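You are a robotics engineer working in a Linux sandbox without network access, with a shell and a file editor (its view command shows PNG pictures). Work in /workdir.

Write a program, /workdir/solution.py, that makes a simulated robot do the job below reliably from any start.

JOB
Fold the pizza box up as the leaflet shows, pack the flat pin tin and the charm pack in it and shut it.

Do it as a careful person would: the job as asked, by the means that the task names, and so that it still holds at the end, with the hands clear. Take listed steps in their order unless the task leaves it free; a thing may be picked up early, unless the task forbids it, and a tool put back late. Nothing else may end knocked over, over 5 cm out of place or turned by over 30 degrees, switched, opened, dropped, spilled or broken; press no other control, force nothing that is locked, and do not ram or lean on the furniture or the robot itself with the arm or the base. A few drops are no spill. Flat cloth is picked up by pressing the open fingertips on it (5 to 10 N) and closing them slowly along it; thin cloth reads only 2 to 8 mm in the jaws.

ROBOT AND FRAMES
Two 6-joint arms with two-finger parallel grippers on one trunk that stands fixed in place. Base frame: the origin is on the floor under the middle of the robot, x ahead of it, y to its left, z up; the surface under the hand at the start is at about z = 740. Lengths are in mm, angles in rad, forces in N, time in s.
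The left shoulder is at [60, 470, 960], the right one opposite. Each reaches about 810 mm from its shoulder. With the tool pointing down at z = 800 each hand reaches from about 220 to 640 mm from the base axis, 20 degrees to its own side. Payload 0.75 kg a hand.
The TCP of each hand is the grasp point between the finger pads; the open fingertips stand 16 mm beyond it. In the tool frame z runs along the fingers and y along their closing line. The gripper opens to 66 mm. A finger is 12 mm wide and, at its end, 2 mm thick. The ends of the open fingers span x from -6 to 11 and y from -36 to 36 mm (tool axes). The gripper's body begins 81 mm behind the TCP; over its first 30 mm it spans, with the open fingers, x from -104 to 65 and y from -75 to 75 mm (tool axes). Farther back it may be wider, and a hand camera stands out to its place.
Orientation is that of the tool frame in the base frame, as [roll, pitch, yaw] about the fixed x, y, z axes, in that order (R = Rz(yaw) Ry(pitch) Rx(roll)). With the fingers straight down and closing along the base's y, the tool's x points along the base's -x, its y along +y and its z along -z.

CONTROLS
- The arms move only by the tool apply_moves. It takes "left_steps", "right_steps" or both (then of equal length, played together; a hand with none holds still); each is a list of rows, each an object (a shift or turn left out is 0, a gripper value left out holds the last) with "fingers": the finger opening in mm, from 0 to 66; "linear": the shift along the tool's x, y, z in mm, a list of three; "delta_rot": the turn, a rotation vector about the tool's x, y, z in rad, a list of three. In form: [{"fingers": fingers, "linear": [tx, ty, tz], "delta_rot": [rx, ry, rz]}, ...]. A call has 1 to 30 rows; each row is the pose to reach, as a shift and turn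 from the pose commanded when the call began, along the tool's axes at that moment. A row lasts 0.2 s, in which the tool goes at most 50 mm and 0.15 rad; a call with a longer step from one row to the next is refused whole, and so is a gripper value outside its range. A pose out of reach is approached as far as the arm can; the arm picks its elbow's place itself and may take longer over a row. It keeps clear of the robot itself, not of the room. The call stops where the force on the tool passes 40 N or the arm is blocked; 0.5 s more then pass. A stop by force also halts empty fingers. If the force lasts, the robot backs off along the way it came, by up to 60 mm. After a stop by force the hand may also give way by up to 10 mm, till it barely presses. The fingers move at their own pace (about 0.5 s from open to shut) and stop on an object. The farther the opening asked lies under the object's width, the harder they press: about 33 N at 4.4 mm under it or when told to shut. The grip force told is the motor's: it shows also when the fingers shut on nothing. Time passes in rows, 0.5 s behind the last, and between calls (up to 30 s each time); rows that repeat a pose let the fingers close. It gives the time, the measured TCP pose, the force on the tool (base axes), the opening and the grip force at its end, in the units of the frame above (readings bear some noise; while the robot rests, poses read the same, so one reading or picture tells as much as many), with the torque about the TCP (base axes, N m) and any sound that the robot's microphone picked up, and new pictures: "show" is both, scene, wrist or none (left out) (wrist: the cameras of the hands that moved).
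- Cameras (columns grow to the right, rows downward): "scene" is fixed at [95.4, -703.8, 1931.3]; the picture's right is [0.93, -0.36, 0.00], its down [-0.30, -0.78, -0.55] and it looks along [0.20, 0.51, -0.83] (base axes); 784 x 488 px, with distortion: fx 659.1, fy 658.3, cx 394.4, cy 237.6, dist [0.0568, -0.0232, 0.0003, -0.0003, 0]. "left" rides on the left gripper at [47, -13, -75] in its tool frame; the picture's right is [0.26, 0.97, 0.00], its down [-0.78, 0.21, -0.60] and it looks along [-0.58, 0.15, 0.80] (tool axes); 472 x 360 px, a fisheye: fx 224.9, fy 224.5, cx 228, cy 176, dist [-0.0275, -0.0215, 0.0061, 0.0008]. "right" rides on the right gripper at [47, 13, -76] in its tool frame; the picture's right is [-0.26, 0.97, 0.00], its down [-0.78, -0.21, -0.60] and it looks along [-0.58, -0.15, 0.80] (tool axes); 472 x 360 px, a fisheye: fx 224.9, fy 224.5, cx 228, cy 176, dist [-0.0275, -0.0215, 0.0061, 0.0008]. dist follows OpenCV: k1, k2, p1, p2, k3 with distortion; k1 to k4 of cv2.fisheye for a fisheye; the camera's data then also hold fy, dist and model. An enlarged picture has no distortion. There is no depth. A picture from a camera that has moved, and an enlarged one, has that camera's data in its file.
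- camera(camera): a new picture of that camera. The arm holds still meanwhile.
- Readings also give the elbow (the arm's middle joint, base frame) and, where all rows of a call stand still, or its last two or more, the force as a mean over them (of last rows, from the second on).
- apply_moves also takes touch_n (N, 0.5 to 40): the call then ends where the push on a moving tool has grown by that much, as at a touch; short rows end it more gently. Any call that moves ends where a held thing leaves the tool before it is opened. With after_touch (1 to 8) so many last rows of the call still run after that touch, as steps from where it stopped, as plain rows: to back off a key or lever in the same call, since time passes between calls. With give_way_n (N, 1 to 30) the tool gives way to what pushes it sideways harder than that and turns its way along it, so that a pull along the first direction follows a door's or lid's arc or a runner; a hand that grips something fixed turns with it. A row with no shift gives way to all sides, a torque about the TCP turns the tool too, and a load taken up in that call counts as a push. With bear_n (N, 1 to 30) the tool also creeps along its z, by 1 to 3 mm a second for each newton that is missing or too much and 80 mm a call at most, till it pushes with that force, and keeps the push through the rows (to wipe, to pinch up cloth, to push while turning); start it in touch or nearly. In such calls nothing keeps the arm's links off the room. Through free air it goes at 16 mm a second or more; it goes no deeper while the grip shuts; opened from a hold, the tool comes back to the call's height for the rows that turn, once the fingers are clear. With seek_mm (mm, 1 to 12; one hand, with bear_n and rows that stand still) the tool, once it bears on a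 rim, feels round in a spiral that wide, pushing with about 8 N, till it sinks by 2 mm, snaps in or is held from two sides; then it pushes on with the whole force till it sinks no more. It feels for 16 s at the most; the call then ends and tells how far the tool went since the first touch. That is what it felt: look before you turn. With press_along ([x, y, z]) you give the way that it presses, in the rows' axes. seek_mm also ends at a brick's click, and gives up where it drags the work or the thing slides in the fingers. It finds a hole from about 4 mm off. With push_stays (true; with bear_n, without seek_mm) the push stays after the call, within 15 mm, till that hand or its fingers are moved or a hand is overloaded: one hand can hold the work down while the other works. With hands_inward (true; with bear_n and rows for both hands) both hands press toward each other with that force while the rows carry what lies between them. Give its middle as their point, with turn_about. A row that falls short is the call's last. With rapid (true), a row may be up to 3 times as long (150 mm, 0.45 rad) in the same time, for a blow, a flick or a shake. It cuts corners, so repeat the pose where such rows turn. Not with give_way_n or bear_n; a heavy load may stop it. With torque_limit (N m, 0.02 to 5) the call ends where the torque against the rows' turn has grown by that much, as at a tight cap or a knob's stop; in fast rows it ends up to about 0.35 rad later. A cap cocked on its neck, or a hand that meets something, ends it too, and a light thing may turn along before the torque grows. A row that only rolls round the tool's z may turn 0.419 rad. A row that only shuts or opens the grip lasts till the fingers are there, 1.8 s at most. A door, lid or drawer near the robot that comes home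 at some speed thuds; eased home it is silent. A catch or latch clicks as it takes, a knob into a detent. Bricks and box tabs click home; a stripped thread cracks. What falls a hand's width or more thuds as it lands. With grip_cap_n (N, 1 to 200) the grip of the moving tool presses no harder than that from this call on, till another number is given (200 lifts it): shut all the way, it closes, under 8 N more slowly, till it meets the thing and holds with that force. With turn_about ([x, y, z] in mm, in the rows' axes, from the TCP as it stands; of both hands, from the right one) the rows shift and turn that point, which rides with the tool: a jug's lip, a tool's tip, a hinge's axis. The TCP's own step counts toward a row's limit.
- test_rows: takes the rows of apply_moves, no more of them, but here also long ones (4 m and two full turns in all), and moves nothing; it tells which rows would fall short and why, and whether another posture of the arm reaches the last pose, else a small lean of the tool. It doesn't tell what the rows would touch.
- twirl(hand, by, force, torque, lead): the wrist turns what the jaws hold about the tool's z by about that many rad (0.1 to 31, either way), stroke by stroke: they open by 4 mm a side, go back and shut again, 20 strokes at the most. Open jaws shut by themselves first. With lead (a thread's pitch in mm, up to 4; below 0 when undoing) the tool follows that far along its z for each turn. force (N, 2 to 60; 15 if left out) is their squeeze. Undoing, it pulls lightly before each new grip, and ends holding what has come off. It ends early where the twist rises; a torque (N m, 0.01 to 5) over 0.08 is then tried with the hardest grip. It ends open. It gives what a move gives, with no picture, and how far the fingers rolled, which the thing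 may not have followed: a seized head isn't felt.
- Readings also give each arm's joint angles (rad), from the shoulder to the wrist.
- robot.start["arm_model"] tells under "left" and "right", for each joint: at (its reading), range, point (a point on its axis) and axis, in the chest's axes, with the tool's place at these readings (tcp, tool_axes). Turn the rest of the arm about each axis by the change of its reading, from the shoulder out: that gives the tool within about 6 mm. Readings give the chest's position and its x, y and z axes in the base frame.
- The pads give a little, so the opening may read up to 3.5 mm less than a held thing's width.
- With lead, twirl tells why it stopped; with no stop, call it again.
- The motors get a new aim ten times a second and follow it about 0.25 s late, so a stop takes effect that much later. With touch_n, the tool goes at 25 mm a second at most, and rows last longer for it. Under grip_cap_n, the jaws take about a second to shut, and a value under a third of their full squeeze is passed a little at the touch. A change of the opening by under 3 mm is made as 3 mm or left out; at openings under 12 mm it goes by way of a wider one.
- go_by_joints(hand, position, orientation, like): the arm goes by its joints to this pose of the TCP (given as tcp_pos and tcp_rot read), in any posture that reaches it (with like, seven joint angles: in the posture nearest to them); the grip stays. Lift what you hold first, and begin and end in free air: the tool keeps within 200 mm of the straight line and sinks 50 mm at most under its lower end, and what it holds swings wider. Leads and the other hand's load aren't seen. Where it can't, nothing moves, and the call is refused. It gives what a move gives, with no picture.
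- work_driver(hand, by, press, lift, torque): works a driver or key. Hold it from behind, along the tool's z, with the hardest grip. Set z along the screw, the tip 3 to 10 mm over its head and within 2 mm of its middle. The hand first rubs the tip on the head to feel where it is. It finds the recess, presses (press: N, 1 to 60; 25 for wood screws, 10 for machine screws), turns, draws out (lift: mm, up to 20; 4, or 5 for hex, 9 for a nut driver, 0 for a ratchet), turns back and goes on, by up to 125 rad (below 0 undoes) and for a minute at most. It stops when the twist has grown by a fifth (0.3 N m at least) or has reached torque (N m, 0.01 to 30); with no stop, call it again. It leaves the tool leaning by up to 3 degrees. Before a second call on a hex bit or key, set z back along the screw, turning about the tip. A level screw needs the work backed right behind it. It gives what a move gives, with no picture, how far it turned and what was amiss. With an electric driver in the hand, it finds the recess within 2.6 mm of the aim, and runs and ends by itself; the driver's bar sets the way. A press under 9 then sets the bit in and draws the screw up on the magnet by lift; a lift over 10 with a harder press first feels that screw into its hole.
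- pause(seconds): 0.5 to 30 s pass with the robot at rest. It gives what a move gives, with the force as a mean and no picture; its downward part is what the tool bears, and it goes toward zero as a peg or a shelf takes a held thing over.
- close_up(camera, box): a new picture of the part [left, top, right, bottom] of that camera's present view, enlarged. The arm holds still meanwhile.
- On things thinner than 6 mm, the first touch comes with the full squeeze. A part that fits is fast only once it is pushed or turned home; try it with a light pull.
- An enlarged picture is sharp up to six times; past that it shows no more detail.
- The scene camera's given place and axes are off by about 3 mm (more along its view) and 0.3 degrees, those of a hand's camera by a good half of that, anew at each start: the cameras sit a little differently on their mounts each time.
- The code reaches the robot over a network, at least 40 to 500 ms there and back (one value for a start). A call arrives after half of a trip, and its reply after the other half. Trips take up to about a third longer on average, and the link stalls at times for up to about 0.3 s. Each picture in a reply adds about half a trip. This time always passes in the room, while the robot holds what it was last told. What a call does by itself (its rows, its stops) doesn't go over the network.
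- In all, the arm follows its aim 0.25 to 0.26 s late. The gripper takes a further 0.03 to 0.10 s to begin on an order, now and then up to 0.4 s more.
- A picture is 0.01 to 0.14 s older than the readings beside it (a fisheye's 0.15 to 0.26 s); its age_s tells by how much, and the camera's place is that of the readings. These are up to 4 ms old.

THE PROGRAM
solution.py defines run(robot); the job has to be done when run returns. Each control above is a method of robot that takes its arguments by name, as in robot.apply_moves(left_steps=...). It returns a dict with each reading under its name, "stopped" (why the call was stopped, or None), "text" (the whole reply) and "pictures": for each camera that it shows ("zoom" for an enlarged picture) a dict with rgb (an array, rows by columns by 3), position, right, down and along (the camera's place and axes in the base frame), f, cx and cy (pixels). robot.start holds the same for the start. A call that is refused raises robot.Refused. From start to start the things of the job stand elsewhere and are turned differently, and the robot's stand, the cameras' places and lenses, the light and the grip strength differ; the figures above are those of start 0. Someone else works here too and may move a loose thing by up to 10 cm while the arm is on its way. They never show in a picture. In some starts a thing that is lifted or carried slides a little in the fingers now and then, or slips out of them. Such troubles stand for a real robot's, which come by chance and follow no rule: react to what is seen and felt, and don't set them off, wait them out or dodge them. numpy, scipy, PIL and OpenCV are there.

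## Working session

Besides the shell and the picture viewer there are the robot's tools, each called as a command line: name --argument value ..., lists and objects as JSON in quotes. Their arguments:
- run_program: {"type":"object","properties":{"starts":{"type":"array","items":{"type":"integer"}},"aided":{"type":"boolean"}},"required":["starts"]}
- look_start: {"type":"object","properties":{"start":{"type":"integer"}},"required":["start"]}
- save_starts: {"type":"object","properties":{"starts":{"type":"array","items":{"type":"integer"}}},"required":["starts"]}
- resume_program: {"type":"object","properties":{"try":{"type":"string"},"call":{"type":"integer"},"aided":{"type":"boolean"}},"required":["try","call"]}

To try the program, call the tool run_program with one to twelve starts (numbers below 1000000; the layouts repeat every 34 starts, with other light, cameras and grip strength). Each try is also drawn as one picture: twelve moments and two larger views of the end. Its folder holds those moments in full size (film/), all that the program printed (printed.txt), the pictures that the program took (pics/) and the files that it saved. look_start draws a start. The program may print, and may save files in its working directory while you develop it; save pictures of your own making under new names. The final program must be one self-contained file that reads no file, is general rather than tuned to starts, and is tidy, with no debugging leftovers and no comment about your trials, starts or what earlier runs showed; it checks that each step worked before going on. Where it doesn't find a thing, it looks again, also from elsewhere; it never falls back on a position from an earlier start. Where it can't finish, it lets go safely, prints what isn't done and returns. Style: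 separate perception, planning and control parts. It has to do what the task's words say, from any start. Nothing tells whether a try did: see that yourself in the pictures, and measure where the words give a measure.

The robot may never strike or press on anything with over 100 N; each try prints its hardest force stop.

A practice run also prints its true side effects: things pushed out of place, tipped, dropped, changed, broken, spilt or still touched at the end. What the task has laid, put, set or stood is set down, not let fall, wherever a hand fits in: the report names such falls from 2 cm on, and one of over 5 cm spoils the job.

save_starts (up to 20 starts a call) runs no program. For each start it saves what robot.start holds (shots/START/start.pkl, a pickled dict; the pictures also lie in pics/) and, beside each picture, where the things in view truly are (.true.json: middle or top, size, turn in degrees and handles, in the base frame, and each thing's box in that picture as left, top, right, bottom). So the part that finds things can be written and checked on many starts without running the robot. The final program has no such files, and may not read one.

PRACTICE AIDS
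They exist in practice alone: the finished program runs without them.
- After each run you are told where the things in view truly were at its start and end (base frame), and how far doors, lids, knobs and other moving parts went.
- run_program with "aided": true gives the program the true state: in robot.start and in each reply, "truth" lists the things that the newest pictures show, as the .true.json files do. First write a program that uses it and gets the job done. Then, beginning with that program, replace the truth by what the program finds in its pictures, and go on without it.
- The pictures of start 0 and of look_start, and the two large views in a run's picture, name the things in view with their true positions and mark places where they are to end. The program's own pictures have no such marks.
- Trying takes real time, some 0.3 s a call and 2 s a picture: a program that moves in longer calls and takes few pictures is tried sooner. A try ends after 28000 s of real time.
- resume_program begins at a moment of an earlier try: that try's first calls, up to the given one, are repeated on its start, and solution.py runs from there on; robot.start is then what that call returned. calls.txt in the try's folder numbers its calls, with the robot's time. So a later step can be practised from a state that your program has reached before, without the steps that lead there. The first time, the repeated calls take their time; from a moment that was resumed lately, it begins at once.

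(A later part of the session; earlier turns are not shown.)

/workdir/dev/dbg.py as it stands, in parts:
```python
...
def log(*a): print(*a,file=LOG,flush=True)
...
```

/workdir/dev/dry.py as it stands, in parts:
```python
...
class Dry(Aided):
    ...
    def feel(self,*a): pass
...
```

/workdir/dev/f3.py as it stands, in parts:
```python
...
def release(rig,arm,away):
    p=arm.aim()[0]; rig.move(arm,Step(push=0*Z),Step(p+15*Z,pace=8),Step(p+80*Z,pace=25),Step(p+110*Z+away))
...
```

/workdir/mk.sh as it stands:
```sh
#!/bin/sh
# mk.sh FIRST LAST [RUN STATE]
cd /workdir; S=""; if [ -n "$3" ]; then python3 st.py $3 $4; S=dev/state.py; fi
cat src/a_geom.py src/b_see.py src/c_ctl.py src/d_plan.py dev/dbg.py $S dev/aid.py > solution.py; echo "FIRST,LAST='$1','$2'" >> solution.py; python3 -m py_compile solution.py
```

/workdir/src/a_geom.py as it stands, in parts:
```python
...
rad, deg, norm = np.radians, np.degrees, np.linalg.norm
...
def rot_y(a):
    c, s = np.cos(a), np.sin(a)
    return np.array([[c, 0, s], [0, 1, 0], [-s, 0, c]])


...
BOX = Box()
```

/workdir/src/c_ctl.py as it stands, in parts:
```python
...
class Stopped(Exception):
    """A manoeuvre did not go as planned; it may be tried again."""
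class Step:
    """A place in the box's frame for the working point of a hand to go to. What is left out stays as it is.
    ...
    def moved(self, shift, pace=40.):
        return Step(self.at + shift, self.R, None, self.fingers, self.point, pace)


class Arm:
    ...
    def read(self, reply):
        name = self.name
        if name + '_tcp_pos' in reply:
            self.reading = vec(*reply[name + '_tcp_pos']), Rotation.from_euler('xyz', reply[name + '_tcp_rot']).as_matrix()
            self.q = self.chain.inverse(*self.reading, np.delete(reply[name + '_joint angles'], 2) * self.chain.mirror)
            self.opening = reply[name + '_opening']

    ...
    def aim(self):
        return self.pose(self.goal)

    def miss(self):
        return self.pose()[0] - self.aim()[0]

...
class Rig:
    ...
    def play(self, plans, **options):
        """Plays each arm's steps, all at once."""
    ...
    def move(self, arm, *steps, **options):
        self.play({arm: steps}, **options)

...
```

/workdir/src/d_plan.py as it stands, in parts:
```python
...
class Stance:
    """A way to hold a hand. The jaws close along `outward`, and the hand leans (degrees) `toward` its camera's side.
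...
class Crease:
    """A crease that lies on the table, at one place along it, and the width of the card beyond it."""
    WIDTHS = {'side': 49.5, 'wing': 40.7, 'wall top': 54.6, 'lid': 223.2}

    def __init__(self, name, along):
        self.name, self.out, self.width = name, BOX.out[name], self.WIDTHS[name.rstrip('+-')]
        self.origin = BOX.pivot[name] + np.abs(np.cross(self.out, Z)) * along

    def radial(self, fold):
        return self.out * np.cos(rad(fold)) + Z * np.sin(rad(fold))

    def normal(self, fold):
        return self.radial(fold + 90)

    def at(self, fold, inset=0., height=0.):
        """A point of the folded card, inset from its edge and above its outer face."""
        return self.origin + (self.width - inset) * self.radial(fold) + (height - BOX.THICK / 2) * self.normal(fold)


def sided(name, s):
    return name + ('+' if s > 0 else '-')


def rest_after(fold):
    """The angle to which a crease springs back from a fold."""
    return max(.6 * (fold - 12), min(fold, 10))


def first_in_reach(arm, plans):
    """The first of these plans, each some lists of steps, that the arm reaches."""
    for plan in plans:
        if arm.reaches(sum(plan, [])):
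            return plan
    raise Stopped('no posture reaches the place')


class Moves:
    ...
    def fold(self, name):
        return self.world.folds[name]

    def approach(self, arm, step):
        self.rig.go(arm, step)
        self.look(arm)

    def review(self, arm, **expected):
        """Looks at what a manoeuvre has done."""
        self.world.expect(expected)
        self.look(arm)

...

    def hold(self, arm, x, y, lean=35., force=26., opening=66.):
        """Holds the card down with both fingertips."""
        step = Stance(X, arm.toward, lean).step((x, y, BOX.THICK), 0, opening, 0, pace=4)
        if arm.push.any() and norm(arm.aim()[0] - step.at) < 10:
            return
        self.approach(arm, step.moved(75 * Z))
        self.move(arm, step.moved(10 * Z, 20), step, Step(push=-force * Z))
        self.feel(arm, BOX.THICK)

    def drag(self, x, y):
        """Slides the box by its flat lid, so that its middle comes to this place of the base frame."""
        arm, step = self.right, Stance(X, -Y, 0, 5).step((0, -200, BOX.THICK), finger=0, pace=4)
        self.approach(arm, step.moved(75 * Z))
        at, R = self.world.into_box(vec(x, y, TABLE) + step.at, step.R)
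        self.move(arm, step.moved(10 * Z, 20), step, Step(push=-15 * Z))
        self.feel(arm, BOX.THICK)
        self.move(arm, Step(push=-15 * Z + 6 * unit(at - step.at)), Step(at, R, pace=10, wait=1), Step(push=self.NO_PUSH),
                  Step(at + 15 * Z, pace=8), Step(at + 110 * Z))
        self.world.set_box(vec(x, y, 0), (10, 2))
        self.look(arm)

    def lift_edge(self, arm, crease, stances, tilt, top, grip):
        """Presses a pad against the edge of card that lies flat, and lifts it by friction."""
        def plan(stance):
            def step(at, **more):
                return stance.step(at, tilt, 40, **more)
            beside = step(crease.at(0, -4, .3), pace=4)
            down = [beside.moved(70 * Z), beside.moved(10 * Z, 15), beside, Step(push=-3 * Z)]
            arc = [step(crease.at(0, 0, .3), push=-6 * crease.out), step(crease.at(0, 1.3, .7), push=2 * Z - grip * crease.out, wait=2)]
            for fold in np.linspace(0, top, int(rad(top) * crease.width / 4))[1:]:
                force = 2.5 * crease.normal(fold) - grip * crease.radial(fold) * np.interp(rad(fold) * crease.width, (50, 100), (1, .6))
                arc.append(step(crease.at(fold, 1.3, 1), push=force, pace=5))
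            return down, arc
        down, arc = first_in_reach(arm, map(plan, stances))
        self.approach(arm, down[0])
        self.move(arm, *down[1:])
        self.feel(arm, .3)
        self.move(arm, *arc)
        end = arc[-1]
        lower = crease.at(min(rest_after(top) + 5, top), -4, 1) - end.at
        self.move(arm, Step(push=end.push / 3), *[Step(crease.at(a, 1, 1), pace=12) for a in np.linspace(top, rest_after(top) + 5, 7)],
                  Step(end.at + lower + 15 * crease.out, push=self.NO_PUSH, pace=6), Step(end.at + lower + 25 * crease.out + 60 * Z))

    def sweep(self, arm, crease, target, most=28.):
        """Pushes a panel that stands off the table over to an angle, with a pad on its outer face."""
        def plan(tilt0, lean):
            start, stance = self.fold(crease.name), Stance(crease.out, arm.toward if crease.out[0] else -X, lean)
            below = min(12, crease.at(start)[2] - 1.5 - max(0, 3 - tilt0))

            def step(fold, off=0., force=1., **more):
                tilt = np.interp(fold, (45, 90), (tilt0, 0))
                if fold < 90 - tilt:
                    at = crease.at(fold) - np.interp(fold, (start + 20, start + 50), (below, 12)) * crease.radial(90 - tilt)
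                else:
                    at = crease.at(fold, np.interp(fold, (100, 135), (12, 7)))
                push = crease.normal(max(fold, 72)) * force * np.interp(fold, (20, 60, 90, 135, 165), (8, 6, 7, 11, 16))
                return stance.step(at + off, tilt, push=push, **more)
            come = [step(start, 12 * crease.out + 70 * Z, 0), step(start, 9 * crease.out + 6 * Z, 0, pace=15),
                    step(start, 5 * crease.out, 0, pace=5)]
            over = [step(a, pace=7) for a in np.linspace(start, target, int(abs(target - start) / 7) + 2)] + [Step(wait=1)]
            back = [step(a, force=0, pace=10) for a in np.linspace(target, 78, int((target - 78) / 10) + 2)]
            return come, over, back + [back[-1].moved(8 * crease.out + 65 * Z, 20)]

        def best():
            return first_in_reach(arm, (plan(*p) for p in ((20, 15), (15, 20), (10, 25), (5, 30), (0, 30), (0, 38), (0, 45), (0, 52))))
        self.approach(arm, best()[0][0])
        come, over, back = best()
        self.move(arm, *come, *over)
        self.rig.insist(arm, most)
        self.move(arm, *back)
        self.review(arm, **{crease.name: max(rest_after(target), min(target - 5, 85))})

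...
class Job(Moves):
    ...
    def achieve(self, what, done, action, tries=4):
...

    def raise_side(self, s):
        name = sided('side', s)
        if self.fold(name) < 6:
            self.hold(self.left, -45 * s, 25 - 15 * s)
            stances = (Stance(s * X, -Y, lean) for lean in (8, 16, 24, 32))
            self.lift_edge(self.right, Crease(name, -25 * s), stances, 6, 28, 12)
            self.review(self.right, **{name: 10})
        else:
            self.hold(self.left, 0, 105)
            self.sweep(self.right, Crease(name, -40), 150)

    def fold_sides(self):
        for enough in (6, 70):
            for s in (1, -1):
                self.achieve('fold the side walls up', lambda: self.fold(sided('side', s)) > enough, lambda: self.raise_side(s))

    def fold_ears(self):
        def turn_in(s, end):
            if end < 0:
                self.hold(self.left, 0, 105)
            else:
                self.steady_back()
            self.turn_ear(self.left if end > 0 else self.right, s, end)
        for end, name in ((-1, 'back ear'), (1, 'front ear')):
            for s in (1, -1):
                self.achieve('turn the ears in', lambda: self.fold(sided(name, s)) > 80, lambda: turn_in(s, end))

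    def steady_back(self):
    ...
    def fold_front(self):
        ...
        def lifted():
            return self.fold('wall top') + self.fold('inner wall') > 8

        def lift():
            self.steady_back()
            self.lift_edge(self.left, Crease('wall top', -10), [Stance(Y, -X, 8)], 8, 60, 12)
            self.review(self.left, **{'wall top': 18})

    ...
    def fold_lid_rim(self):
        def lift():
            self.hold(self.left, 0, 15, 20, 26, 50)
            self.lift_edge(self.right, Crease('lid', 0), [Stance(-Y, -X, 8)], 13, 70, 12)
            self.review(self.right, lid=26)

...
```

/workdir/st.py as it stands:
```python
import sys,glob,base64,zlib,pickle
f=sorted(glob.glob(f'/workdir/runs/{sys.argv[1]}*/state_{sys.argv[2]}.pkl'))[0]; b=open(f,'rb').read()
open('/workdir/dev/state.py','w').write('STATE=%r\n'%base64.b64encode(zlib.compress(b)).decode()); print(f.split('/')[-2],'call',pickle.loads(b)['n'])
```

```bash
cd /workdir && python3 - <<'EOF'
s=open('src/d_plan.py').read()
i=s.index("    def hold(self"); j=s.index("    def drag(self")
s=s[:i]+'''    def hold(self, arm, x, y, lean=35., force=26., opening=66.):
        """Holds the card down with both fingertips."""
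        def plan(more):
            step = Stance(X, arm.toward, lean + more).step((x, y, BOX.THICK), 0, opening, 0, pace=4)
            return [step.moved(75 * Z)], [step.moved(10 * Z, 20), step, Step(push=-force * Z)]
        if arm.push.any() and norm(arm.aim()[0][:2] - (x, y)) < 10:
            return
        above, down = first_in_reach(arm, map(plan, (0, 5, 10, 15)))
        self.approach(arm, *above)
        self.move(arm, *down)
        self.feel(arm, BOX.THICK)

'''+s[j:]
i=s.index("    def lift_edge(self"); j=s.index("    def sweep(self")
s=s[:i]+'''    def lift_edge(self, arm, crease, stances, top, grip):
        """Presses a pad against the edge of card that lies flat, and lifts it by friction. The other hand holds."""
        holder, rest = self.other(arm), rest_after(top) + 5
        held = holder.push

        def plan(stance):
            def step(fold, inset, force=0., **more):
                along = np.interp(rad(fold) * crease.width, (50, 100), (grip, .6 * grip))
                across = np.interp(fold, (0, 15), (2, 1 + 170 / crease.width))
                push = force * (across * crease.normal(fold) - along * crease.radial(fold))
                return stance.step(crease.at(fold, inset, .3), max(6 - .8 * fold, -12), 50, **{'push': push, 'pace': 5, **more})
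            down = [step(0, -4).moved(70 * Z), step(0, -4).moved(10 * Z, 15), step(0, -4), Step(push=-3 * Z)]
            bite = [step(0, 0, push=-3 * Z - 6 * crease.out), step(0, 1, push=-3 * Z - grip * crease.out, wait=2)]
            up = [step(a, 1, 1) for a in top * np.linspace(0, 1, 10 + int(crease.width / 8)) ** 1.8]
            back = [step(a, 1, .4, pace=15) for a in np.linspace(top, rest, 8)] + [step(rest, -8), step(rest, -20).moved(60 * Z, 15)]
            return down, bite, up, back
        down, bite, up, back = first_in_reach(arm, map(plan, stances))
        self.approach(arm, down[0])
        self.move(arm, *down[1:], grip_cap_n=200)
        self.feel(arm, .3)
        self.rig.play({arm: bite, holder: [Step(push=held + .45 * grip * crease.out)]})
        self.move(arm, *up)
        kept = arm.miss() @ crease.radial(top) > -5
        self.rig.play({arm: back, holder: [Step(push=held)]})
        return kept

'''+s[j:]
s=s.replace('''    def approach(self, arm, step):''','''    def other(self, arm):
        return self.right if arm is self.left else self.left

    def approach(self, arm, step):''')
i=s.index("    def raise_side(self"); j=s.index("    def fold_ears(self")
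s=s[:i]+'''    def fold_sides(self):
        def lift(s, grips):
            self.hold(self.left, -45 * s, 35 - 15 * s)
            stances = (Stance(s * X, -Y, lean + 4 * s) for lean in (12, 20, 28))
            kept = self.lift_edge(self.right, Crease(sided('side', s), -32 - 22 * s), stances, 40, next(grips))
            self.review(self.right, **{sided('side', s): 14 * kept})

        def turn_up(name):
            self.hold(self.left, 0, 105)
            self.sweep(self.right, Crease(name, -40), 150)
        for s, grips in ((1, iter((13, 15, 17, 14))), (-1, iter((18, 21, 23, 19)))):
            self.achieve('lift the side walls', lambda: self.fold(sided('side', s)) > 6, lambda: lift(s, grips))
        for name in ('side+', 'side-'):
            self.achieve('fold the side walls up', lambda: self.fold(name) > 70, lambda: turn_up(name))

'''+s[j:]
s=s.replace("[Stance(Y, -X, 8)], 8, 60, 12)","[Stance(Y, -X, 8)], 60, 13)").replace("[Stance(-Y, -X, 8)], 13, 70, 12)","[Stance(-Y, -X, 8)], 70, 12)")
open('src/d_plan.py','w').write(s)
EOF
./mk.sh fold_sides finish 061 place1 && python3 dev/dry.py 405,-105 405,-45 | tail -5
```

```text
061_start22 call 31
{'rows': 2154.0, ('park', 'left'): 1.41, ('drag', 'right'): 1.63, ('hold', 'left'): 0.9, ('lift_edge', 'right'): 0.98, ('lift_edge', 'left'): 0.91, ('sweep', 'right'): 0.73, ('turn_ear', 'right'): 1.4, ('hold', 'right'): 1.88, ('turn_ear', 'left'): 0.84, ('sweep', 'left'): 0.74, ('roll_over', 'left'): 0.86, ('latch', 'left'): 0.78, ('latch', 'right'): 1.69, ('press_wall', 'left'): 0.89, ('twist', 'right'): 1.29, ('raise_lid', 'right'): 1.96, ('pack', 'left'): 0.79, ('lower_lid', 'left'): 1.82, ('lower_lid', 'right'): 1.78, ('tuck_flap', 'left'): 1.09, ('tuck_flap', 'right'): 1.65}
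```

resume_program --try "061_start22" --call 31 --aided true

```text
start 22: the program ran to its end; ended at 183 s after 76 calls; force stops 0; side effects: none; picture: runs/070_start22/film.png
truly, at the start (base frame, mm): pizza box middle [440.0, -40.0, 741.0], turned -180.0 degrees; flat pin tin middle [493.0, 300.0, 756.0], turned -125.0 degrees; pizza box inside top [440.0, -42.0, 743.0], turned -180.0 degrees; charm pack middle [574.0, 252.0, 756.0], turned -116.0 degrees; pizza box inner wall middle [440.0, 136.0, 741.0], turned to 0.0 degrees (shut 90.0, open 0.0); notions board middle [533.0, 276.0, 744.0], turned -121.0 degrees; pizza box wall top middle [440.0, 109.0, 741.0], turned to -0.0 degrees (shut 90.0, open 0.0); pizza box right side middle [324.0, -40.0, 741.0], turned to 0.0 degrees (shut 90.0, open 0.0); pizza box right back ear middle [324.0, -161.0, 741.0], turned to 0.0 degrees (shut 90.0, open 0.0); pizza box front wall middle [440.0, 81.0, 741.0], turned to -0.0 degrees (shut 90.0, open 0.0); pizza box back wall middle [440.0, -162.0, 741.0], turned to -0.0 degrees (shut 90.0, open 0.0); pizza box right front ear middle [324.0, 82.0, 741.0], turned to -0.0 degrees (shut 90.0, open 0.0); pizza box left front ear middle [556.0, 82.0, 741.0], turned to -0.0 degrees (shut 90.0, open 0.0); pizza box right lid wing middle [334.0, -281.0, 741.0], turned to 0.0 degrees (shut 90.0, open 0.0); pizza box lid middle [440.0, -278.0, 741.0], turned to 0.0 degrees (shut 90.0, open 0.0); pizza box left side middle [556.0, -40.0, 741.0], turned to 0.0 degrees (shut 90.0, open 0.0)
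truly, at the end (base frame, mm): pizza box middle [396.0, -112.0, 742.0], turned 171.0 degrees; flat pin tin middle [493.0, 300.0, 756.0], turned -125.0 degrees; pizza box inside top [396.0, -113.0, 743.0], turned 171.0 degrees; charm pack middle [574.0, 252.0, 756.0], turned -116.0 degrees; pizza box lid middle [358.0, -346.0, 741.0], turned to 0.0 degrees (shut 90.0, open 0.0); pizza box lid flap middle [341.0, -456.0, 742.0], turned to 0.0 degrees (shut 90.0, open 0.0); pizza box inner wall middle [424.0, 63.0, 742.0], turned to -0.0 degrees (shut 90.0, open 0.0); pizza box right lid wing middle [253.0, -333.0, 742.0], turned to 0.1 degrees (shut 90.0, open 0.0); pizza box wall top middle [420.0, 35.0, 742.0], turned to 0.0 degrees (shut 90.0, open 0.0); pizza box left lid wing middle [463.0, -366.0, 742.0], turned to 0.0 degrees (shut 90.0, open 0.0); pizza box front wall middle [415.0, 8.0, 742.0], turned to 0.2 degrees (shut 90.0, open 0.0); pizza box back wall middle [377.0, -232.0, 742.0], turned to -0.0 degrees (shut 90.0, open 0.0); notions board middle [533.0, 276.0, 744.0], turned -121.0 degrees; pizza box right front ear middle [301.0, 27.0, 742.0], turned to 0.1 degrees (shut 90.0, open 0.0); pizza box right back ear middle [262.0, -213.0, 742.0], turned to 0.0 degrees (shut 90.0, open 0.0); pizza box left front ear middle [530.0, -9.0, 745.0], turned to 0.0 degrees (shut 90.0, open 0.0)
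truly, parts that move: pizza box inner wall turns from 90 (shut) to 0 (open) degrees: 0 at the start, 0 to 0 on the way, -0 at the end; pizza box wall top turns from 90 (shut) to 0 (open) degrees: -0 at the start, -0 to -0 on the way, 0 at the end; pizza box right side turns from 90 (shut) to 0 (open) degrees: 0 at the start, 0 to 0 on the way, 0 at the end; pizza box right back ear turns from 90 (shut) to 0 (open) degrees: 0 at the start, 0 to 0 on the way, 0 at the end; pizza box front wall turns from 90 (shut) to 0 (open) degrees: -0 at the start, -0 to 0.2 on the way, 0.2 at the end; pizza box back wall turns from 90 (shut) to 0 (open) degrees: -0 at the start, -0 to -0 on the way, -0 at the end; pizza box right front ear turns from 90 (shut) to 0 (open) degrees: -0 at the start, -0 to 0.1 on the way, 0.1 at the end; pizza box left front ear turns from 90 (shut) to 0 (open) degrees: -0 at the start, -0 to -0 on the way, 0 at the end
lift the side walls: no posture reaches the place
lift the side walls: no posture reaches the place
lift the side walls: no posture reaches the place
lift the side walls: no posture reaches the place
he side walls', lambda: self.fold(sided('side', s)) > 6, lambda: lift(s, grips))
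    ~~~~~~~~~~~~^^^^^^^^^^^^^^^^^^^^^^^^^^^^^^^^^^^^^^^^^^^^^^^^^^^^^^^^^^^^^^^^^^^^^^^^^^^^^^^^^^^^^^^^
  File "solution.py", line 1035, in achieve
    raise Unfinished(what)
<run_path>.Unfinished: lift the side walls
```

```bash
cd /workdir && cat > lg.sh <<'EOF'
#!/bin/sh
# lg.sh RUN [all]
d=$(ls -d /workdir/runs/$1* | head -1)
if [ -n "$2" ]; then cut -c1-170 $d/log.txt; else grep -v -E '^#[0-9]+ [lr] (go|hold|park)' $d/log.txt | grep -v -E 'T \[[^]]*\] [-0-9.]+ $' | cut -c1-170; fi
EOF
chmod +x lg.sh; ./lg.sh 070 | head -150; cat runs/070*/printed.txt | head
```

```text
===== fold_sides
#39 r lift_edge [145. -54.   0.] err [-0.6  1.   0.4] F [-18. -10.   6.] o 49.9
#40 r lift_edge [140. -54.   0.] err [-1.7  0.8  0.1] F [30.  9. -2.] o 52.6
#40 l lift_edge [-45.  20.   3.] err [ 0.5 -2.5 -0.1] F [-6.  8. 26.] o 65.7
#41 r lift_edge [129. -54.  32.] err [-21.7   1.1 -21.5] F [14.  9. -6.] o 49.9
#42 r lift_edge [156. -54.  86.] err [ 0.5 -0.8  2.3] F [-3. -1. -7.] o 49.9
#42 l lift_edge [-45.  20.   3.] err [-1.2 -3.3 -0.2] F [-5.  9. 24.] o 66.0
#48 r lift_edge [145. -54.   0.] err [ 0.6  0.6 -0. ] F [4. 2. 6.] o 49.6
#49 r lift_edge [140. -54.   0.] err [-1.7  0.3  0. ] F [24.  5. -2.] o 52.6
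#49 l lift_edge [-42.  21.   3.] err [-1.1 -3.2 -0.2] F [-13.  13.  23.] o 66.0
#50 r lift_edge [129. -54.  32.] err [-22.4   0.2 -21.7] F [14.  6. -5.] o 49.6
#51 r lift_edge [156. -54.  86.] err [0.2 1.  2.2] F [-2. -1. -7.] o 49.9
#51 l lift_edge [-42.  21.   3.] err [-2.8 -4.1 -0.2] F [-5.  7. 25.] o 66.0
#57 r lift_edge [145. -54.   0.] err [ 0.3 -1.  -0.2] F [5. 2. 6.] o 49.5
#58 r lift_edge [140. -54.   0.] err [-2.1 -0.   0.1] F [24.  2. -4.] o 53.4
#58 l lift_edge [-39.  23.   3.] err [-2.8 -4.2 -0.3] F [-11.   9.  27.] o 66.0
#59 r lift_edge [129. -54.  32.] err [-24.   -0.2 -22.1] F [13.  8. -4.] o 49.2
#60 r lift_edge [156. -54.  86.] err [ 0.8 -0.   2.9] F [-3. -1. -7.] o 49.6
#60 l lift_edge [-39.  23.   3.] err [-4.  -5.  -0.3] F [-10.  12.  24.] o 66.0
#70 r lift_edge [145. -54.   0.] err [ 0.5 -0.1  0.1] F [4. 2. 6.] o 49.2
#71 r lift_edge [140. -54.   0.] err [-1.5  0.   0.1] F [27.  5. -2.] o 52.0
#71 l lift_edge [-45.  20.   3.] err [ 0.1 -2.8 -0.1] F [-13.  13.  23.] o 66.0
#72 r lift_edge [129. -54.  32.] err [-1.1 -6.9 -8.8] F [25.  4. -6.] o 52.8
#73 r lift_edge [156. -54.  86.] err [0.7 0.4 3. ] F [-2. -1. -8.] o 49.6
#73 l lift_edge [-45.  20.   3.] err [-1.8 -4.2 -0.2] F [-8.  9. 22.] o 66.0
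  #75 T [ 397.2 -114.4] -9.2 side+=9.0
#78 l recover [-46.  19.   3.] err [-0.6  0.7  0.4] F [ 2. -5. -0.] o 66.0
#80 r recover [158. -49.  88.] err [-0.9 -0.1  0.4] F [-10.  -6.  -3.] o 61.6
#86 l recover [-23. 272. 153.] err [-0.  0. -0.] F [-5.  4. -3.] o 66.0
#88 r recover [ -25. -274.  156.] err [0.1 0.  0.2] F [-2.  0. -9.] o 65.7
#94 l recover [-24. 271. 153.] err [-0.   0.1  0.1] F [-7.  6. -4.] o 66.0
#96 r recover [ -26. -271.  153.] err [-0.1 -0.1  0.2] F [-1. -0. -8.] o 65.7
#102 l recover [-23. 271. 154.] err [-0.2  0.1  0.3] F [-3.  2. -3.] o 66.0
#104 r recover [ -25. -272.  155.] err [-0.1 -0.1  0.2] F [-0. -0. -9.] o 65.7
Traceback (most recent call last):
  File "solution.py", line 1244, in run
    log('=====',name); getattr(job,name)(); keep(job,name)
                       ~~~~~~~~~~~~~~~~~^^
  File "solution.py", line 1062, in fold_sides
    self.achieve('lift the side walls', lambda: self.fold(sided('side', s)) > 6, lambda: lift(s, grips))
    ~~~~~~~~~~~~^^^^^^^^^^^^^^^^^^^^^^^^^^^^^^^^^^^^^^^^^^^^^^^^^^^^^^^^^^^^^^^^^^^^^^^^^^^^^^^^^^^^^^^^
  File "solution.py", line 1035, in achieve
    raise Unfinished(what)
<run_path>.Unfinished: lift the side walls

lift the side walls: no posture reaches the place
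lift the side walls: no posture reaches the place
lift the side walls: no posture reaches the place
lift the side walls: no posture reaches the place
he side walls', lambda: self.fold(sided('side', s)) > 6, lambda: lift(s, grips))
    ~~~~~~~~~~~~^^^^^^^^^^^^^^^^^^^^^^^^^^^^^^^^^^^^^^^^^^^^^^^^^^^^^^^^^^^^^^^^^^^^^^^^^^^^^^^^^^^^^^^^
  File "solution.py", line 1035, in achieve
    raise Unfinished(what)
<run_path>.Unfinished: lift the side walls
```

```bash
cd /workdir && python3 - <<'EOF'
s=open('src/d_plan.py').read()
s=s.replace('''    WIDTHS = {'side': 49.5, 'wing': 40.7, 'wall top': 54.6, 'lid': 223.2}

    def __init__(self, name, along):
        self.name, self.out, self.width = name, BOX.out[name], self.WIDTHS[name.rstrip('+-')]
        self.origin = BOX.pivot[name] + np.abs(np.cross(self.out, Z)) * along
''','''    WIDTHS = {'side': 49.5, 'wing': 40.7, 'front wall': 103.6, 'lid': 223.2}

    def __init__(self, name, along, inward=False):
        self.name, self.out, self.width = name, BOX.out[name], self.WIDTHS[name.rstrip('+-')]
        self.origin = BOX.pivot[name] + np.abs(np.cross(self.out, Z)) * along
        if inward:
            self.out, self.width = -self.out, self.width + 2 * self.origin @ self.out
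''').replace("and the width of the card beyond it.","and the width of the card beyond it (or inward of it).")
i=s.index("    def lift_edge(self"); j=s.index("    def sweep(self")
s=s[:i]+'''    def lift_edge(self, arm, crease, toward, top, grip):
        """Presses a pad against the edge of card that lies flat, and lifts it by friction. The other hand holds."""
        holder, rest = self.other(arm), rest_after(top) - crease.width / 20
        held = holder.push

        def plan(lean):
            def step(fold, inset, force=0., **more):
                along = np.interp(fold, (20, 50), (grip, .7 * grip))
                push = force * (250 / crease.width * crease.normal(fold) - along * crease.radial(fold))
                return Stance(crease.out, toward, lean).step(crease.at(fold, inset, .3), max(7 - .8 * fold, -6), 50,
                                                             **{'push': push, 'pace': 8, **more})
            down = [step(0, -4).moved(70 * Z), step(0, -4).moved(10 * Z, 15), step(0, -4, pace=4), Step(push=-3 * Z)]
            bite = [step(0, 0, push=-3 * Z - 6 * crease.out), step(0, 1, push=-3 * Z - grip * crease.out, wait=2)]
            up = [step(a, 1, 1) for a in top * np.linspace(0, 1, 24) ** 2]
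            back = [step(a, 1, .6, pace=15) for a in np.linspace(top, rest, 8)] + [step(rest, -10), step(rest, -25).moved(60 * Z, 15)]
            return down, bite, up, back
        self.approach(arm, first_in_reach(arm, map(plan, (8, 16, 24, 32)))[0][0])
        down, bite, up, back = first_in_reach(arm, map(plan, (8, 16, 24, 32)))
        self.move(arm, *down[1:], grip_cap_n=200)
        self.feel(arm, .3)
        self.rig.play({arm: bite, holder: [Step(push=held + .45 * grip * crease.out)]})
        self.move(arm, *up)
        kept = arm.miss() @ crease.radial(top) > -4
        self.rig.play({arm: back, holder: [Step(push=held)]})
        return kept

    def tip_base(self, top=48.):
        """Takes the standing far wall by its faces and tips the base up about the crease of the near wall."""
        arm, crease, wall = self.right, Crease('side-', -30, inward=True), Crease('side+', -30)

        def step(fold, inset=24., **more):
            upright = Stance(X, -Y, 22, 5).step(wall.at(self.fold('side+'), inset, 1.5), 5, finger=0)
            R = rot_y(-rad(fold))
            return Step(crease.origin + R @ (upright.at - crease.origin), R @ upright.R, point=upright.point, **more)
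        self.approach(arm, step(0, fingers=44).moved(80 * Z))
        self.move(arm, step(0).moved(35 * Z, 15), step(0, pace=8), Step(fingers=0, wait=4), grip_cap_n=200)
        if not 1.2 < arm.opening < 6:
            raise Stopped('the jaws missed the card')
        self.move(arm, *[step(a, pace=14) for a in np.r_[np.linspace(0, top, 13), top, np.linspace(top, 3, 12)]])
        self.move(arm, Step(fingers=44, wait=3), step(3).moved(70 * Z, 15))

'''+s[j:]
s=s.replace('''    def drag(self, x, y):''','''    def release(self, arm, **expected):
        """Lifts the hand that has held the card, and looks with it."""
        self.move(arm, Step(push=self.NO_PUSH), Step(arm.aim()[0] + 25 * Z, pace=5), Step(arm.aim()[0] + 90 * Z, pace=25))
        self.review(arm, **expected)

    def drag(self, x, y):''')
i=s.index("    def fold_sides(self"); j=s.index("    def fold_ears(self")
s=s[:i]+'''    def fold_sides(self):
        """A side wall is too narrow to be lifted by its edge: it is held down, and the rest is lifted about its crease."""
        def crease_far():
            self.hold(self.right, 116, -10, 25, opening=24)
            kept = self.lift_edge(self.left, Crease('side+', 20, inward=True), Y, 48, 10)
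            self.release(self.right, **{'side+': 18 * kept})

        def crease_near():
            self.hold(self.left, -116, 10, 25, opening=24)
            self.tip_base()
            self.release(self.left, **{'side-': 18})

        def turn_up(name):
            self.hold(self.left, 0, 105)
            self.sweep(self.right, Crease(name, -40), 150)
        for name, crease in (('side+', crease_far), ('side-', crease_near)):
            self.achieve('crease the side walls', lambda: self.fold(name) > 7, crease)
            self.achieve('fold the side walls up', lambda: self.fold(name) > 70, lambda: turn_up(name))

'''+s[j:]
s=s.replace("return self.fold('wall top') + self.fold('inner wall') > 8","return 2 * self.fold('front wall') + self.fold('wall top') + self.fold('inner wall') > 12")
s=s.replace("""            self.lift_edge(self.left, Crease('wall top', -10), [Stance(Y, -X, 8)], 60, 13)
            self.review(self.left, **{'wall top': 18})""","""            kept = self.lift_edge(self.left, Crease('front wall', -10), -X, 45, 11)
            self.review(self.left, **{'front wall': 16 * kept})""")
s=s.replace("""            self.lift_edge(self.right, Crease('lid', 0), [Stance(-Y, -X, 8)], 70, 12)
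            self.review(self.right, lid=26)""","""            self.review(self.right, lid=26 * self.lift_edge(self.right, Crease('lid', 0), -X, 70, 11))""")
open('src/d_plan.py','w').write(s)
EOF
cat dev/dry.py; ./mk.sh fold_sides finish 061 place1 && python3 dev/dry.py 405,-105 405,-45 | tail -5
```

```text
import sys,os,pickle,json,glob; os.chdir('/tmp'); exec(open('/workdir/solution.py').read())
class Fake:
    Refused=KeyError; start=pickle.load(open('/workdir/shots/22/start.pkl','rb'))
WORST={}
def fplay(self,plans,**kw):
    tag=next((f.function for f in inspect.stack(0)[1:] if f.function not in ('move','play','go','approach')),'')
    for a,steps in plans.items():
        for s in steps:
            q0=a.goal; rows=a.rows([s]); a.command=rows[-1][:2]; WORST['rows']=WORST.get('rows',0)+len(rows)
            c=a.chain.inverse(*a.command,a.goal)
            if a.goal[2]<.6 or (c<Chain.LOW+.03).any() or (c>Chain.HIGH-.015).any(): print('  LIMIT',tag,a.name,a.aim()[0],a.goal.round(2).tolist())
            WORST[tag,a.name]=min(WORST.get((tag,a.name),9),a.goal[2])
        a.q=a.goal; a.opening=max(a.fingers,GRIP[0])
Rig.play=fplay; GRIP=[2.2]
Rig.insist=lambda *a: None
class Dry(Aided):
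    def look(self,arm): pass
    def feel(self,*a): pass
    def find(self,thing): GRIP[0]=thing.size[1]; return vec(*ITEMS[thing.name][:2],764),rot_z(rad(ITEMS[thing.name][2]))
    def packed(self,thing): DONE[thing.name]=DONE.get(thing.name,0)+1; return DONE[thing.name]>1
    def recover(self): raise SystemExit('recover')
if __name__=='__main__':
    job=Dry(Fake()); job.FOLDING_PLACE=eval(sys.argv[1]); job.PACKING_PLACE=eval(sys.argv[2]); job.world.set_box(vec(440,-40,0),(1,1)); DONE={}; ITEMS={'flat pin tin':(493,300,-125),'charm pack':(574,252,-116)}
    job.park(job.left)
    for name in STAGES[1:-1]: getattr(job,name)()
    print({k:round(float(v),2) for k,v in WORST.items()})
061_start22 call 31
{'rows': 2152.0, ('park', 'left'): 1.41, ('drag', 'right'): 1.63, ('hold', 'right'): 1.13, ('lift_edge', 'left'): 0.88, ('lift_edge', 'right'): 1.17, ('release', 'right'): 1.13, ('hold', 'left'): 0.96, ('sweep', 'right'): 0.75, ('tip_base', 'right'): 1.2, ('release', 'left'): 1.14, ('turn_ear', 'right'): 1.4, ('turn_ear', 'left'): 0.84, ('sweep', 'left'): 0.74, ('roll_over', 'left'): 0.86, ('latch', 'left'): 0.78, ('latch', 'right'): 1.69, ('press_wall', 'left'): 0.89, ('twist', 'right'): 1.29, ('raise_lid', 'right'): 1.96, ('pack', 'left'): 0.79, ('lower_lid', 'left'): 1.82, ('lower_lid', 'right'): 1.78, ('tuck_flap', 'left'): 1.09, ('tuck_flap', 'right'): 1.65}
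```

resume_program --try "061_start22" --call 31 --aided true

```text
start 22: the program ran to its end; ended at 354 s after 164 calls; force stops 0; side effects: none; picture: runs/071_start22/film.png
truly, at the start (base frame, mm): pizza box middle [440.0, -40.0, 741.0], turned -180.0 degrees; flat pin tin middle [493.0, 300.0, 756.0], turned -125.0 degrees; pizza box inside top [440.0, -42.0, 743.0], turned -180.0 degrees; charm pack middle [574.0, 252.0, 756.0], turned -116.0 degrees; pizza box inner wall middle [440.0, 136.0, 741.0], turned to 0.0 degrees (shut 90.0, open 0.0); notions board middle [533.0, 276.0, 744.0], turned -121.0 degrees; pizza box wall top middle [440.0, 109.0, 741.0], turned to -0.0 degrees (shut 90.0, open 0.0); pizza box right side middle [324.0, -40.0, 741.0], turned to 0.0 degrees (shut 90.0, open 0.0); pizza box right back ear middle [324.0, -161.0, 741.0], turned to 0.0 degrees (shut 90.0, open 0.0); pizza box front wall middle [440.0, 81.0, 741.0], turned to -0.0 degrees (shut 90.0, open 0.0); pizza box back wall middle [440.0, -162.0, 741.0], turned to -0.0 degrees (shut 90.0, open 0.0); pizza box right front ear middle [324.0, 82.0, 741.0], turned to -0.0 degrees (shut 90.0, open 0.0); pizza box left front ear middle [556.0, 82.0, 741.0], turned to -0.0 degrees (shut 90.0, open 0.0); pizza box right lid wing middle [334.0, -281.0, 741.0], turned to 0.0 degrees (shut 90.0, open 0.0); pizza box lid middle [440.0, -278.0, 741.0], turned to 0.0 degrees (shut 90.0, open 0.0); pizza box left side middle [556.0, -40.0, 741.0], turned to 0.0 degrees (shut 90.0, open 0.0)
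truly, at the end (base frame, mm): pizza box middle [426.0, -115.0, 741.0], turned 164.0 degrees; flat pin tin middle [493.0, 300.0, 756.0], turned -125.0 degrees; pizza box inside top [426.0, -116.0, 743.0], turned 164.0 degrees; charm pack middle [574.0, 252.0, 756.0], turned -116.0 degrees; pizza box lid middle [361.0, -343.0, 742.0], turned to -0.7 degrees (shut 90.0, open 0.0); pizza box lid flap middle [330.0, -450.0, 742.0], turned to 0.2 degrees (shut 90.0, open 0.0); pizza box inner wall middle [475.0, 55.0, 742.0], turned to 0.1 degrees (shut 90.0, open 0.0); pizza box right lid wing middle [258.0, -317.0, 742.0], turned to 1.4 degrees (shut 90.0, open 0.0); pizza box wall top middle [467.0, 29.0, 742.0], turned to 0.1 degrees (shut 90.0, open 0.0); pizza box left lid wing middle [462.0, -375.0, 742.0], turned to 1.3 degrees (shut 90.0, open 0.0); notions board middle [533.0, 276.0, 744.0], turned -121.0 degrees; pizza box front wall middle [460.0, 2.0, 741.0], turned to -0.0 degrees (shut 90.0, open 0.0); pizza box right front ear middle [381.0, -3.0, 776.0], turned to 86.4 degrees (shut 90.0, open 0.0); pizza box back wall middle [393.0, -231.0, 742.0], turned to 0.6 degrees (shut 90.0, open 0.0); pizza box right back ear middle [327.0, -186.0, 775.0], turned to 85.0 degrees (shut 90.0, open 0.0); pizza box left front ear middle [523.0, -45.0, 775.0], turned to 88.4 degrees (shut 90.0, open 0.0)
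truly, parts that move: pizza box inner wall turns from 90 (shut) to 0 (open) degrees: 0 at the start, 0 to 0.1 on the way, 0.1 at the end; pizza box wall top turns from 90 (shut) to 0 (open) degrees: -0 at the start, -0 to 0.1 on the way, 0.1 at the end; pizza box right side turns from 90 (shut) to 0 (open) degrees: 0 at the start, 0 to 146.2 on the way, 60 at the end; pizza box right back ear turns from 90 (shut) to 0 (open) degrees: 0 at the start, -21.8 to 160.9 on the way, 85 at the end; pizza box front wall turns from 90 (shut) to 0 (open) degrees: -0 at the start, -0 to 2.9 on the way, -0 at the end; pizza box back wall turns from 90 (shut) to 0 (open) degrees: -0 at the start, -0 to 9.9 on the way, 0.6 at the end; pizza box right front ear turns from 90 (shut) to 0 (open) degrees: -0 at the start, -21.5 to 162.7 on the way, 86.4 at the end; pizza box left front ear turns from 90 (shut) to 0 (open) degrees: -0 at the start, -21.4 to 162.1 on the way, 88.4 at the end
stand the side walls upright: no posture reaches the place
stand the side walls upright: no posture reaches the place
stand the side walls upright: no posture reaches the place
stand the side walls upright: no posture reaches the place
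ide walls upright', lambda: self.fold(name) > 82, lambda: set_side(name))
    ~~~~~~~~~~~~^^^^^^^^^^^^^^^^^^^^^^^^^^^^^^^^^^^^^^^^^^^^^^^^^^^^^^^^^^^^^^^^^^^^^^^^^^^^^^^^^^^^^^
  File "solution.py", line 1057, in achieve
    raise Unfinished(what)
<run_path>.Unfinished: stand the side walls upright
```

```bash
cd /workdir && ./lg.sh 071 | head -150; cat runs/071*/printed.txt | head
```

```text
===== fold_sides
#39 l lift_edge [-145.   20.    0.] err [ 1.3 -1.3  0.2] F [-2.  2.  5.] o 49.9
#40 l lift_edge [-140.   20.    0.] err [ 1.1  0.4 -0.1] F [-14.  14.   7.] o 51.6
#40 r lift_edge [115. -11.   3.] err [-0.2  0.9 -0.2] F [ 2. -2. 26.] o 23.6
#42 l lift_edge [-64.  20. 173.] err [12.2  8.3 -6.2] F [-15.  19.  -3.] o 49.9
#43 l lift_edge [-162.   20.  105.] err [-1.7  1.2 -0.5] F [ 4. -7. -5.] o 49.9
#43 r lift_edge [115. -11.   3.] err [-0.3  1.2 -0.1] F [-4. -2. 26.] o 23.6
#44 r release [115. -11.  93.] err [1.  1.5 3.4] F [-2. -2. -7.] o 23.6
  #46 T [ 410.9 -103.1] -1.9 side+=9.4
#55 r sweep [ 55. -40.  24.] err [1.  2.8 3.1] F [17.  6.  9.] o 66.0
#56 r insist [ 55. -40.  24.] err [0.1 2.9 2.6] F [14.  6. 11.] o 66.0
#57 r insist [ 55. -40.  24.] err [-0.4  2.8  1.3] F [13.  4. 13.] o 66.0
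#58 r insist [ 55. -40.  24.] err [-1.4  2.5  0.3] F [17.  7. 14.] o 66.0
#59 r sweep [111. -40. 103.] err [ 0.3 -0.3  2.5] F [-2.  1. -7.] o 66.0
  #61 T [ 406.7 -105.6] -3.7 side+=84.9 front ear+=-8.2 back ear+=-8.3
#69 r tip_base [ 94. -30.  27.] err [ 0.3 -0.5 -0.6] F [-2. -2.  4.] o 2.1
#70 r tip_base [ 92. -30.  37.] err [-0.5 -1.2 -0.3] F [-17. -11.   2.] o 1.9
#71 r tip_base [ 92. -30. 107.] err [ 1.7 -0.3  2.3] F [-2. -1. -8.] o 44.4
#72 l release [-116.   10.   93.] err [-0.7 -2.   2.7] F [-1.  2. -6.] o 24.3
  #74 T [ 405.9 -106.5] -3.7 side-=10.9 wing-=1.6
#83 r sweep [-55. -40.  24.] err [-2.1  1.7  2.7] F [-20. -10.  16.] o 66.0
#84 r insist [-55. -40.  24.] err [-0.7  1.7  1. ] F [-18.  -6.  15.] o 66.0
#85 r insist [-55. -40.  24.] err [0.4 1.4 0.3] F [-13.  -5.  13.] o 66.0
#86 r sweep [-110.  -40.  103.] err [0.8 0.5 1.3] F [ 0. -2. -8.] o 66.0
  #88 T [ 409.2 -105.9] -2.6 side-=83.6 front ear-=-8.0 back ear-=-8.2
== state fold_sides at call 88 clock 176.9
===== fold_ears
#93 r turn_ear [ 81. -57.  16.] err [-0.2  0.5 -0.7] F [-12.  -6.   5.] o 0.0
#94 r turn_ear [  60. -133.  104.] err [-0.7  0.6 -0. ] F [-1.  1. -7.] o 65.8
  #96 T [ 408.9 -106.1] -2.9 side+=74.1 back ear+=86.9
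#101 r turn_ear [-81. -57.  16.] err [1.7 0.6 0.7] F [10.  4. -7.] o 0.0
#102 r turn_ear [ -60. -133.  104.] err [-1.5  0.5 -0.4] F [-2. -0. -8.] o 66.0
  #104 T [ 409.1 -106.2] -2.7 side-=74.8 back ear-=85.8
  #112 T [ 409.8 -104.4] -3.0 back ear-=89.3 back ear+=91.6
#114 l turn_ear [81. 57. 16.] err [-1.5 -0.6 -1.1] F [-16.  15.   4.] o 0.0
#115 l turn_ear [ 60. 133. 104.] err [ 0.3 -2.3  1.8] F [ 13. -13.  -6.] o 65.8
  #117 T [ 410.  -104.3] -3.0 front ear+=88.7
#122 l turn_ear [-81.  57.  16.] err [ 1.2 -0.2  0.6] F [ 12. -14.  -6.] o 0.0
#123 l turn_ear [-60. 133. 104.] err [-0.3 -1.   1.6] F [  9. -11.  -5.] o 66.0
  #125 T [ 409.9 -104.2] -3.0 side-=73.2 front ear-=86.6
== state fold_ears at call 125 clock 254.4
===== fold_front
#129 l sweep [-92.  60.  39.] err [-0.6  1.8 -2.7] F [-18.  21.   0.] o 66.0
#130 l sweep [-110.   60.  103.] err [ 0.9 -0.5  3.1] F [-1.  2. -7.] o 66.0
  #132 T [ 416.5 -107.5] -6.1 side-=77.8 back ear+=95.1
#136 l sweep [-92.  60.  39.] err [-1.2  1.5 -3.2] F [-19.  23.   3.] o 66.0
#137 l insist [-92.  60.  39.] err [ 1.1  2.  -3. ] F [-20.  22.   3.] o 66.0
#138 l sweep [-110.   60.  103.] err [ 1.8 -0.9  1.5] F [ 0.  1. -7.] o 66.0
  #140 T [ 421.7 -110.7] -9.1 side-=81.6 back ear+=98.9
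#144 l sweep [-92.  60.  39.] err [-2.5  0.  -1.6] F [-20.  23.   4.] o 66.0
#145 l insist [-92.  60.  39.] err [-0.   0.7 -1.4] F [-13.   9.   5.] o 66.0
#146 l sweep [-110.   60.  103.] err [ 1.5 -0.9  2.3] F [ 0.  1. -7.] o 66.0
  #148 T [ 424.8 -112.8] -11.0 side-=83.6 back ear+=102.3
#151 l recover [-117.   60.  109.] err [-0.   0.1  0.4] F [-8. 15. -0.] o 66.0
#153 r recover [ -3. -71.   4.] err [ 0.3 -0.   0.8] F [ 5.  2. -6.] o 61.8
  #156 T [ 424.6 -118.6] -15.6 side-=80.1 side+=71.3 back ear-=85.8 back ear+=87.0
#164 l recover [-24. 270. 152.] err [ 0.2 -0.1  0.4] F [-13.   9.  -3.] o 66.0
#166 r recover [  2. -67.  13.] err [1.2 2.4 5.4] F [1. 0. 0.] o 59.4
  #169 T [ 422.1 -117.7] -15.7 side-=77.2 side+=60.4
  #173 T [ 422.9 -117.7] -15.7 side+=68.1
#177 l recover [-24. 271. 156.] err [ 0. -0.  0.] F [-1.  1.  0.] o 66.0
#179 r recover [ -1. -71.   3.] err [1.3 2.5 6.9] F [3. 3. 0.] o 59.1
  #182 T [ 424.8 -115.9] -15.9 side-=64.5 side+=63.7
  #186 T [ 425.  -115.4] -15.9 side-=66.8 side+=68.1 back ear+=84.8
#190 l recover [-24. 270. 154.] err [-0.   0.1 -0. ] F [-10.   7.  -2.] o 66.0
#192 r recover [ -2. -71.   3.] err [1.5 2.4 6.6] F [3. 3. 1.] o 59.8
  #195 T [ 426.5 -115.3] -16.0 side-=60.0 side+=62.0
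Traceback (most recent call last):
  File "solution.py", line 1269, in run
    log('=====',name); getattr(job,name)(); keep(job,name)
                       ~~~~~~~~~~~~~~~~~^^
  File "solution.py", line 1128, in fold_front
    self.achieve('fold the front wall and latch it', lambda: self.fold('front wall') > 80 and self.fold('wall top') > 70, roll)
    ~~~~~~~~~~~~^^^^^^^^^^^^^^^^^^^^^^^^^^^^^^^^^^^^^^^^^^^^^^^^^^^^^^^^^^^^^^^^^^^^^^^^^^^^^^^^^^^^^^^^^^^^^^^^^^^^^^^^^^^^^^^
  File "solution.py", line 1052, in achieve
    action()
    ~~~~~~^^
  File "solution.py", line 1123, in roll
    self.achieve('stand the side walls upright', lambda: self.fold(name) > 82, lambda: set_side(name))
    ~~~~~~~~~~~~^^^^^^^^^^^^^^^^^^^^^^^^^^^^^^^^^^^^^^^^^^^^^^^^^^^^^^^^^^^^^^^^^^^^^^^^^^^^^^^^^^^^^^
  File "solution.py", line 1057, in achieve
    raise Unfinished(what)
<run_path>.Unfinished: stand the side walls upright

stand the side walls upright: no posture reaches the place
stand the side walls upright: no posture reaches the place
stand the side walls upright: no posture reaches the place
stand the side walls upright: no posture reaches the place
ide walls upright', lambda: self.fold(name) > 82, lambda: set_side(name))
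    ~~~~~~~~~~~~^^^^^^^^^^^^^^^^^^^^^^^^^^^^^^^^^^^^^^^^^^^^^^^^^^^^^^^^^^^^^^^^^^^^^^^^^^^^^^^^^^^^^^
  File "solution.py", line 1057, in achieve
    raise Unfinished(what)
<run_path>.Unfinished: stand the side walls upright
```

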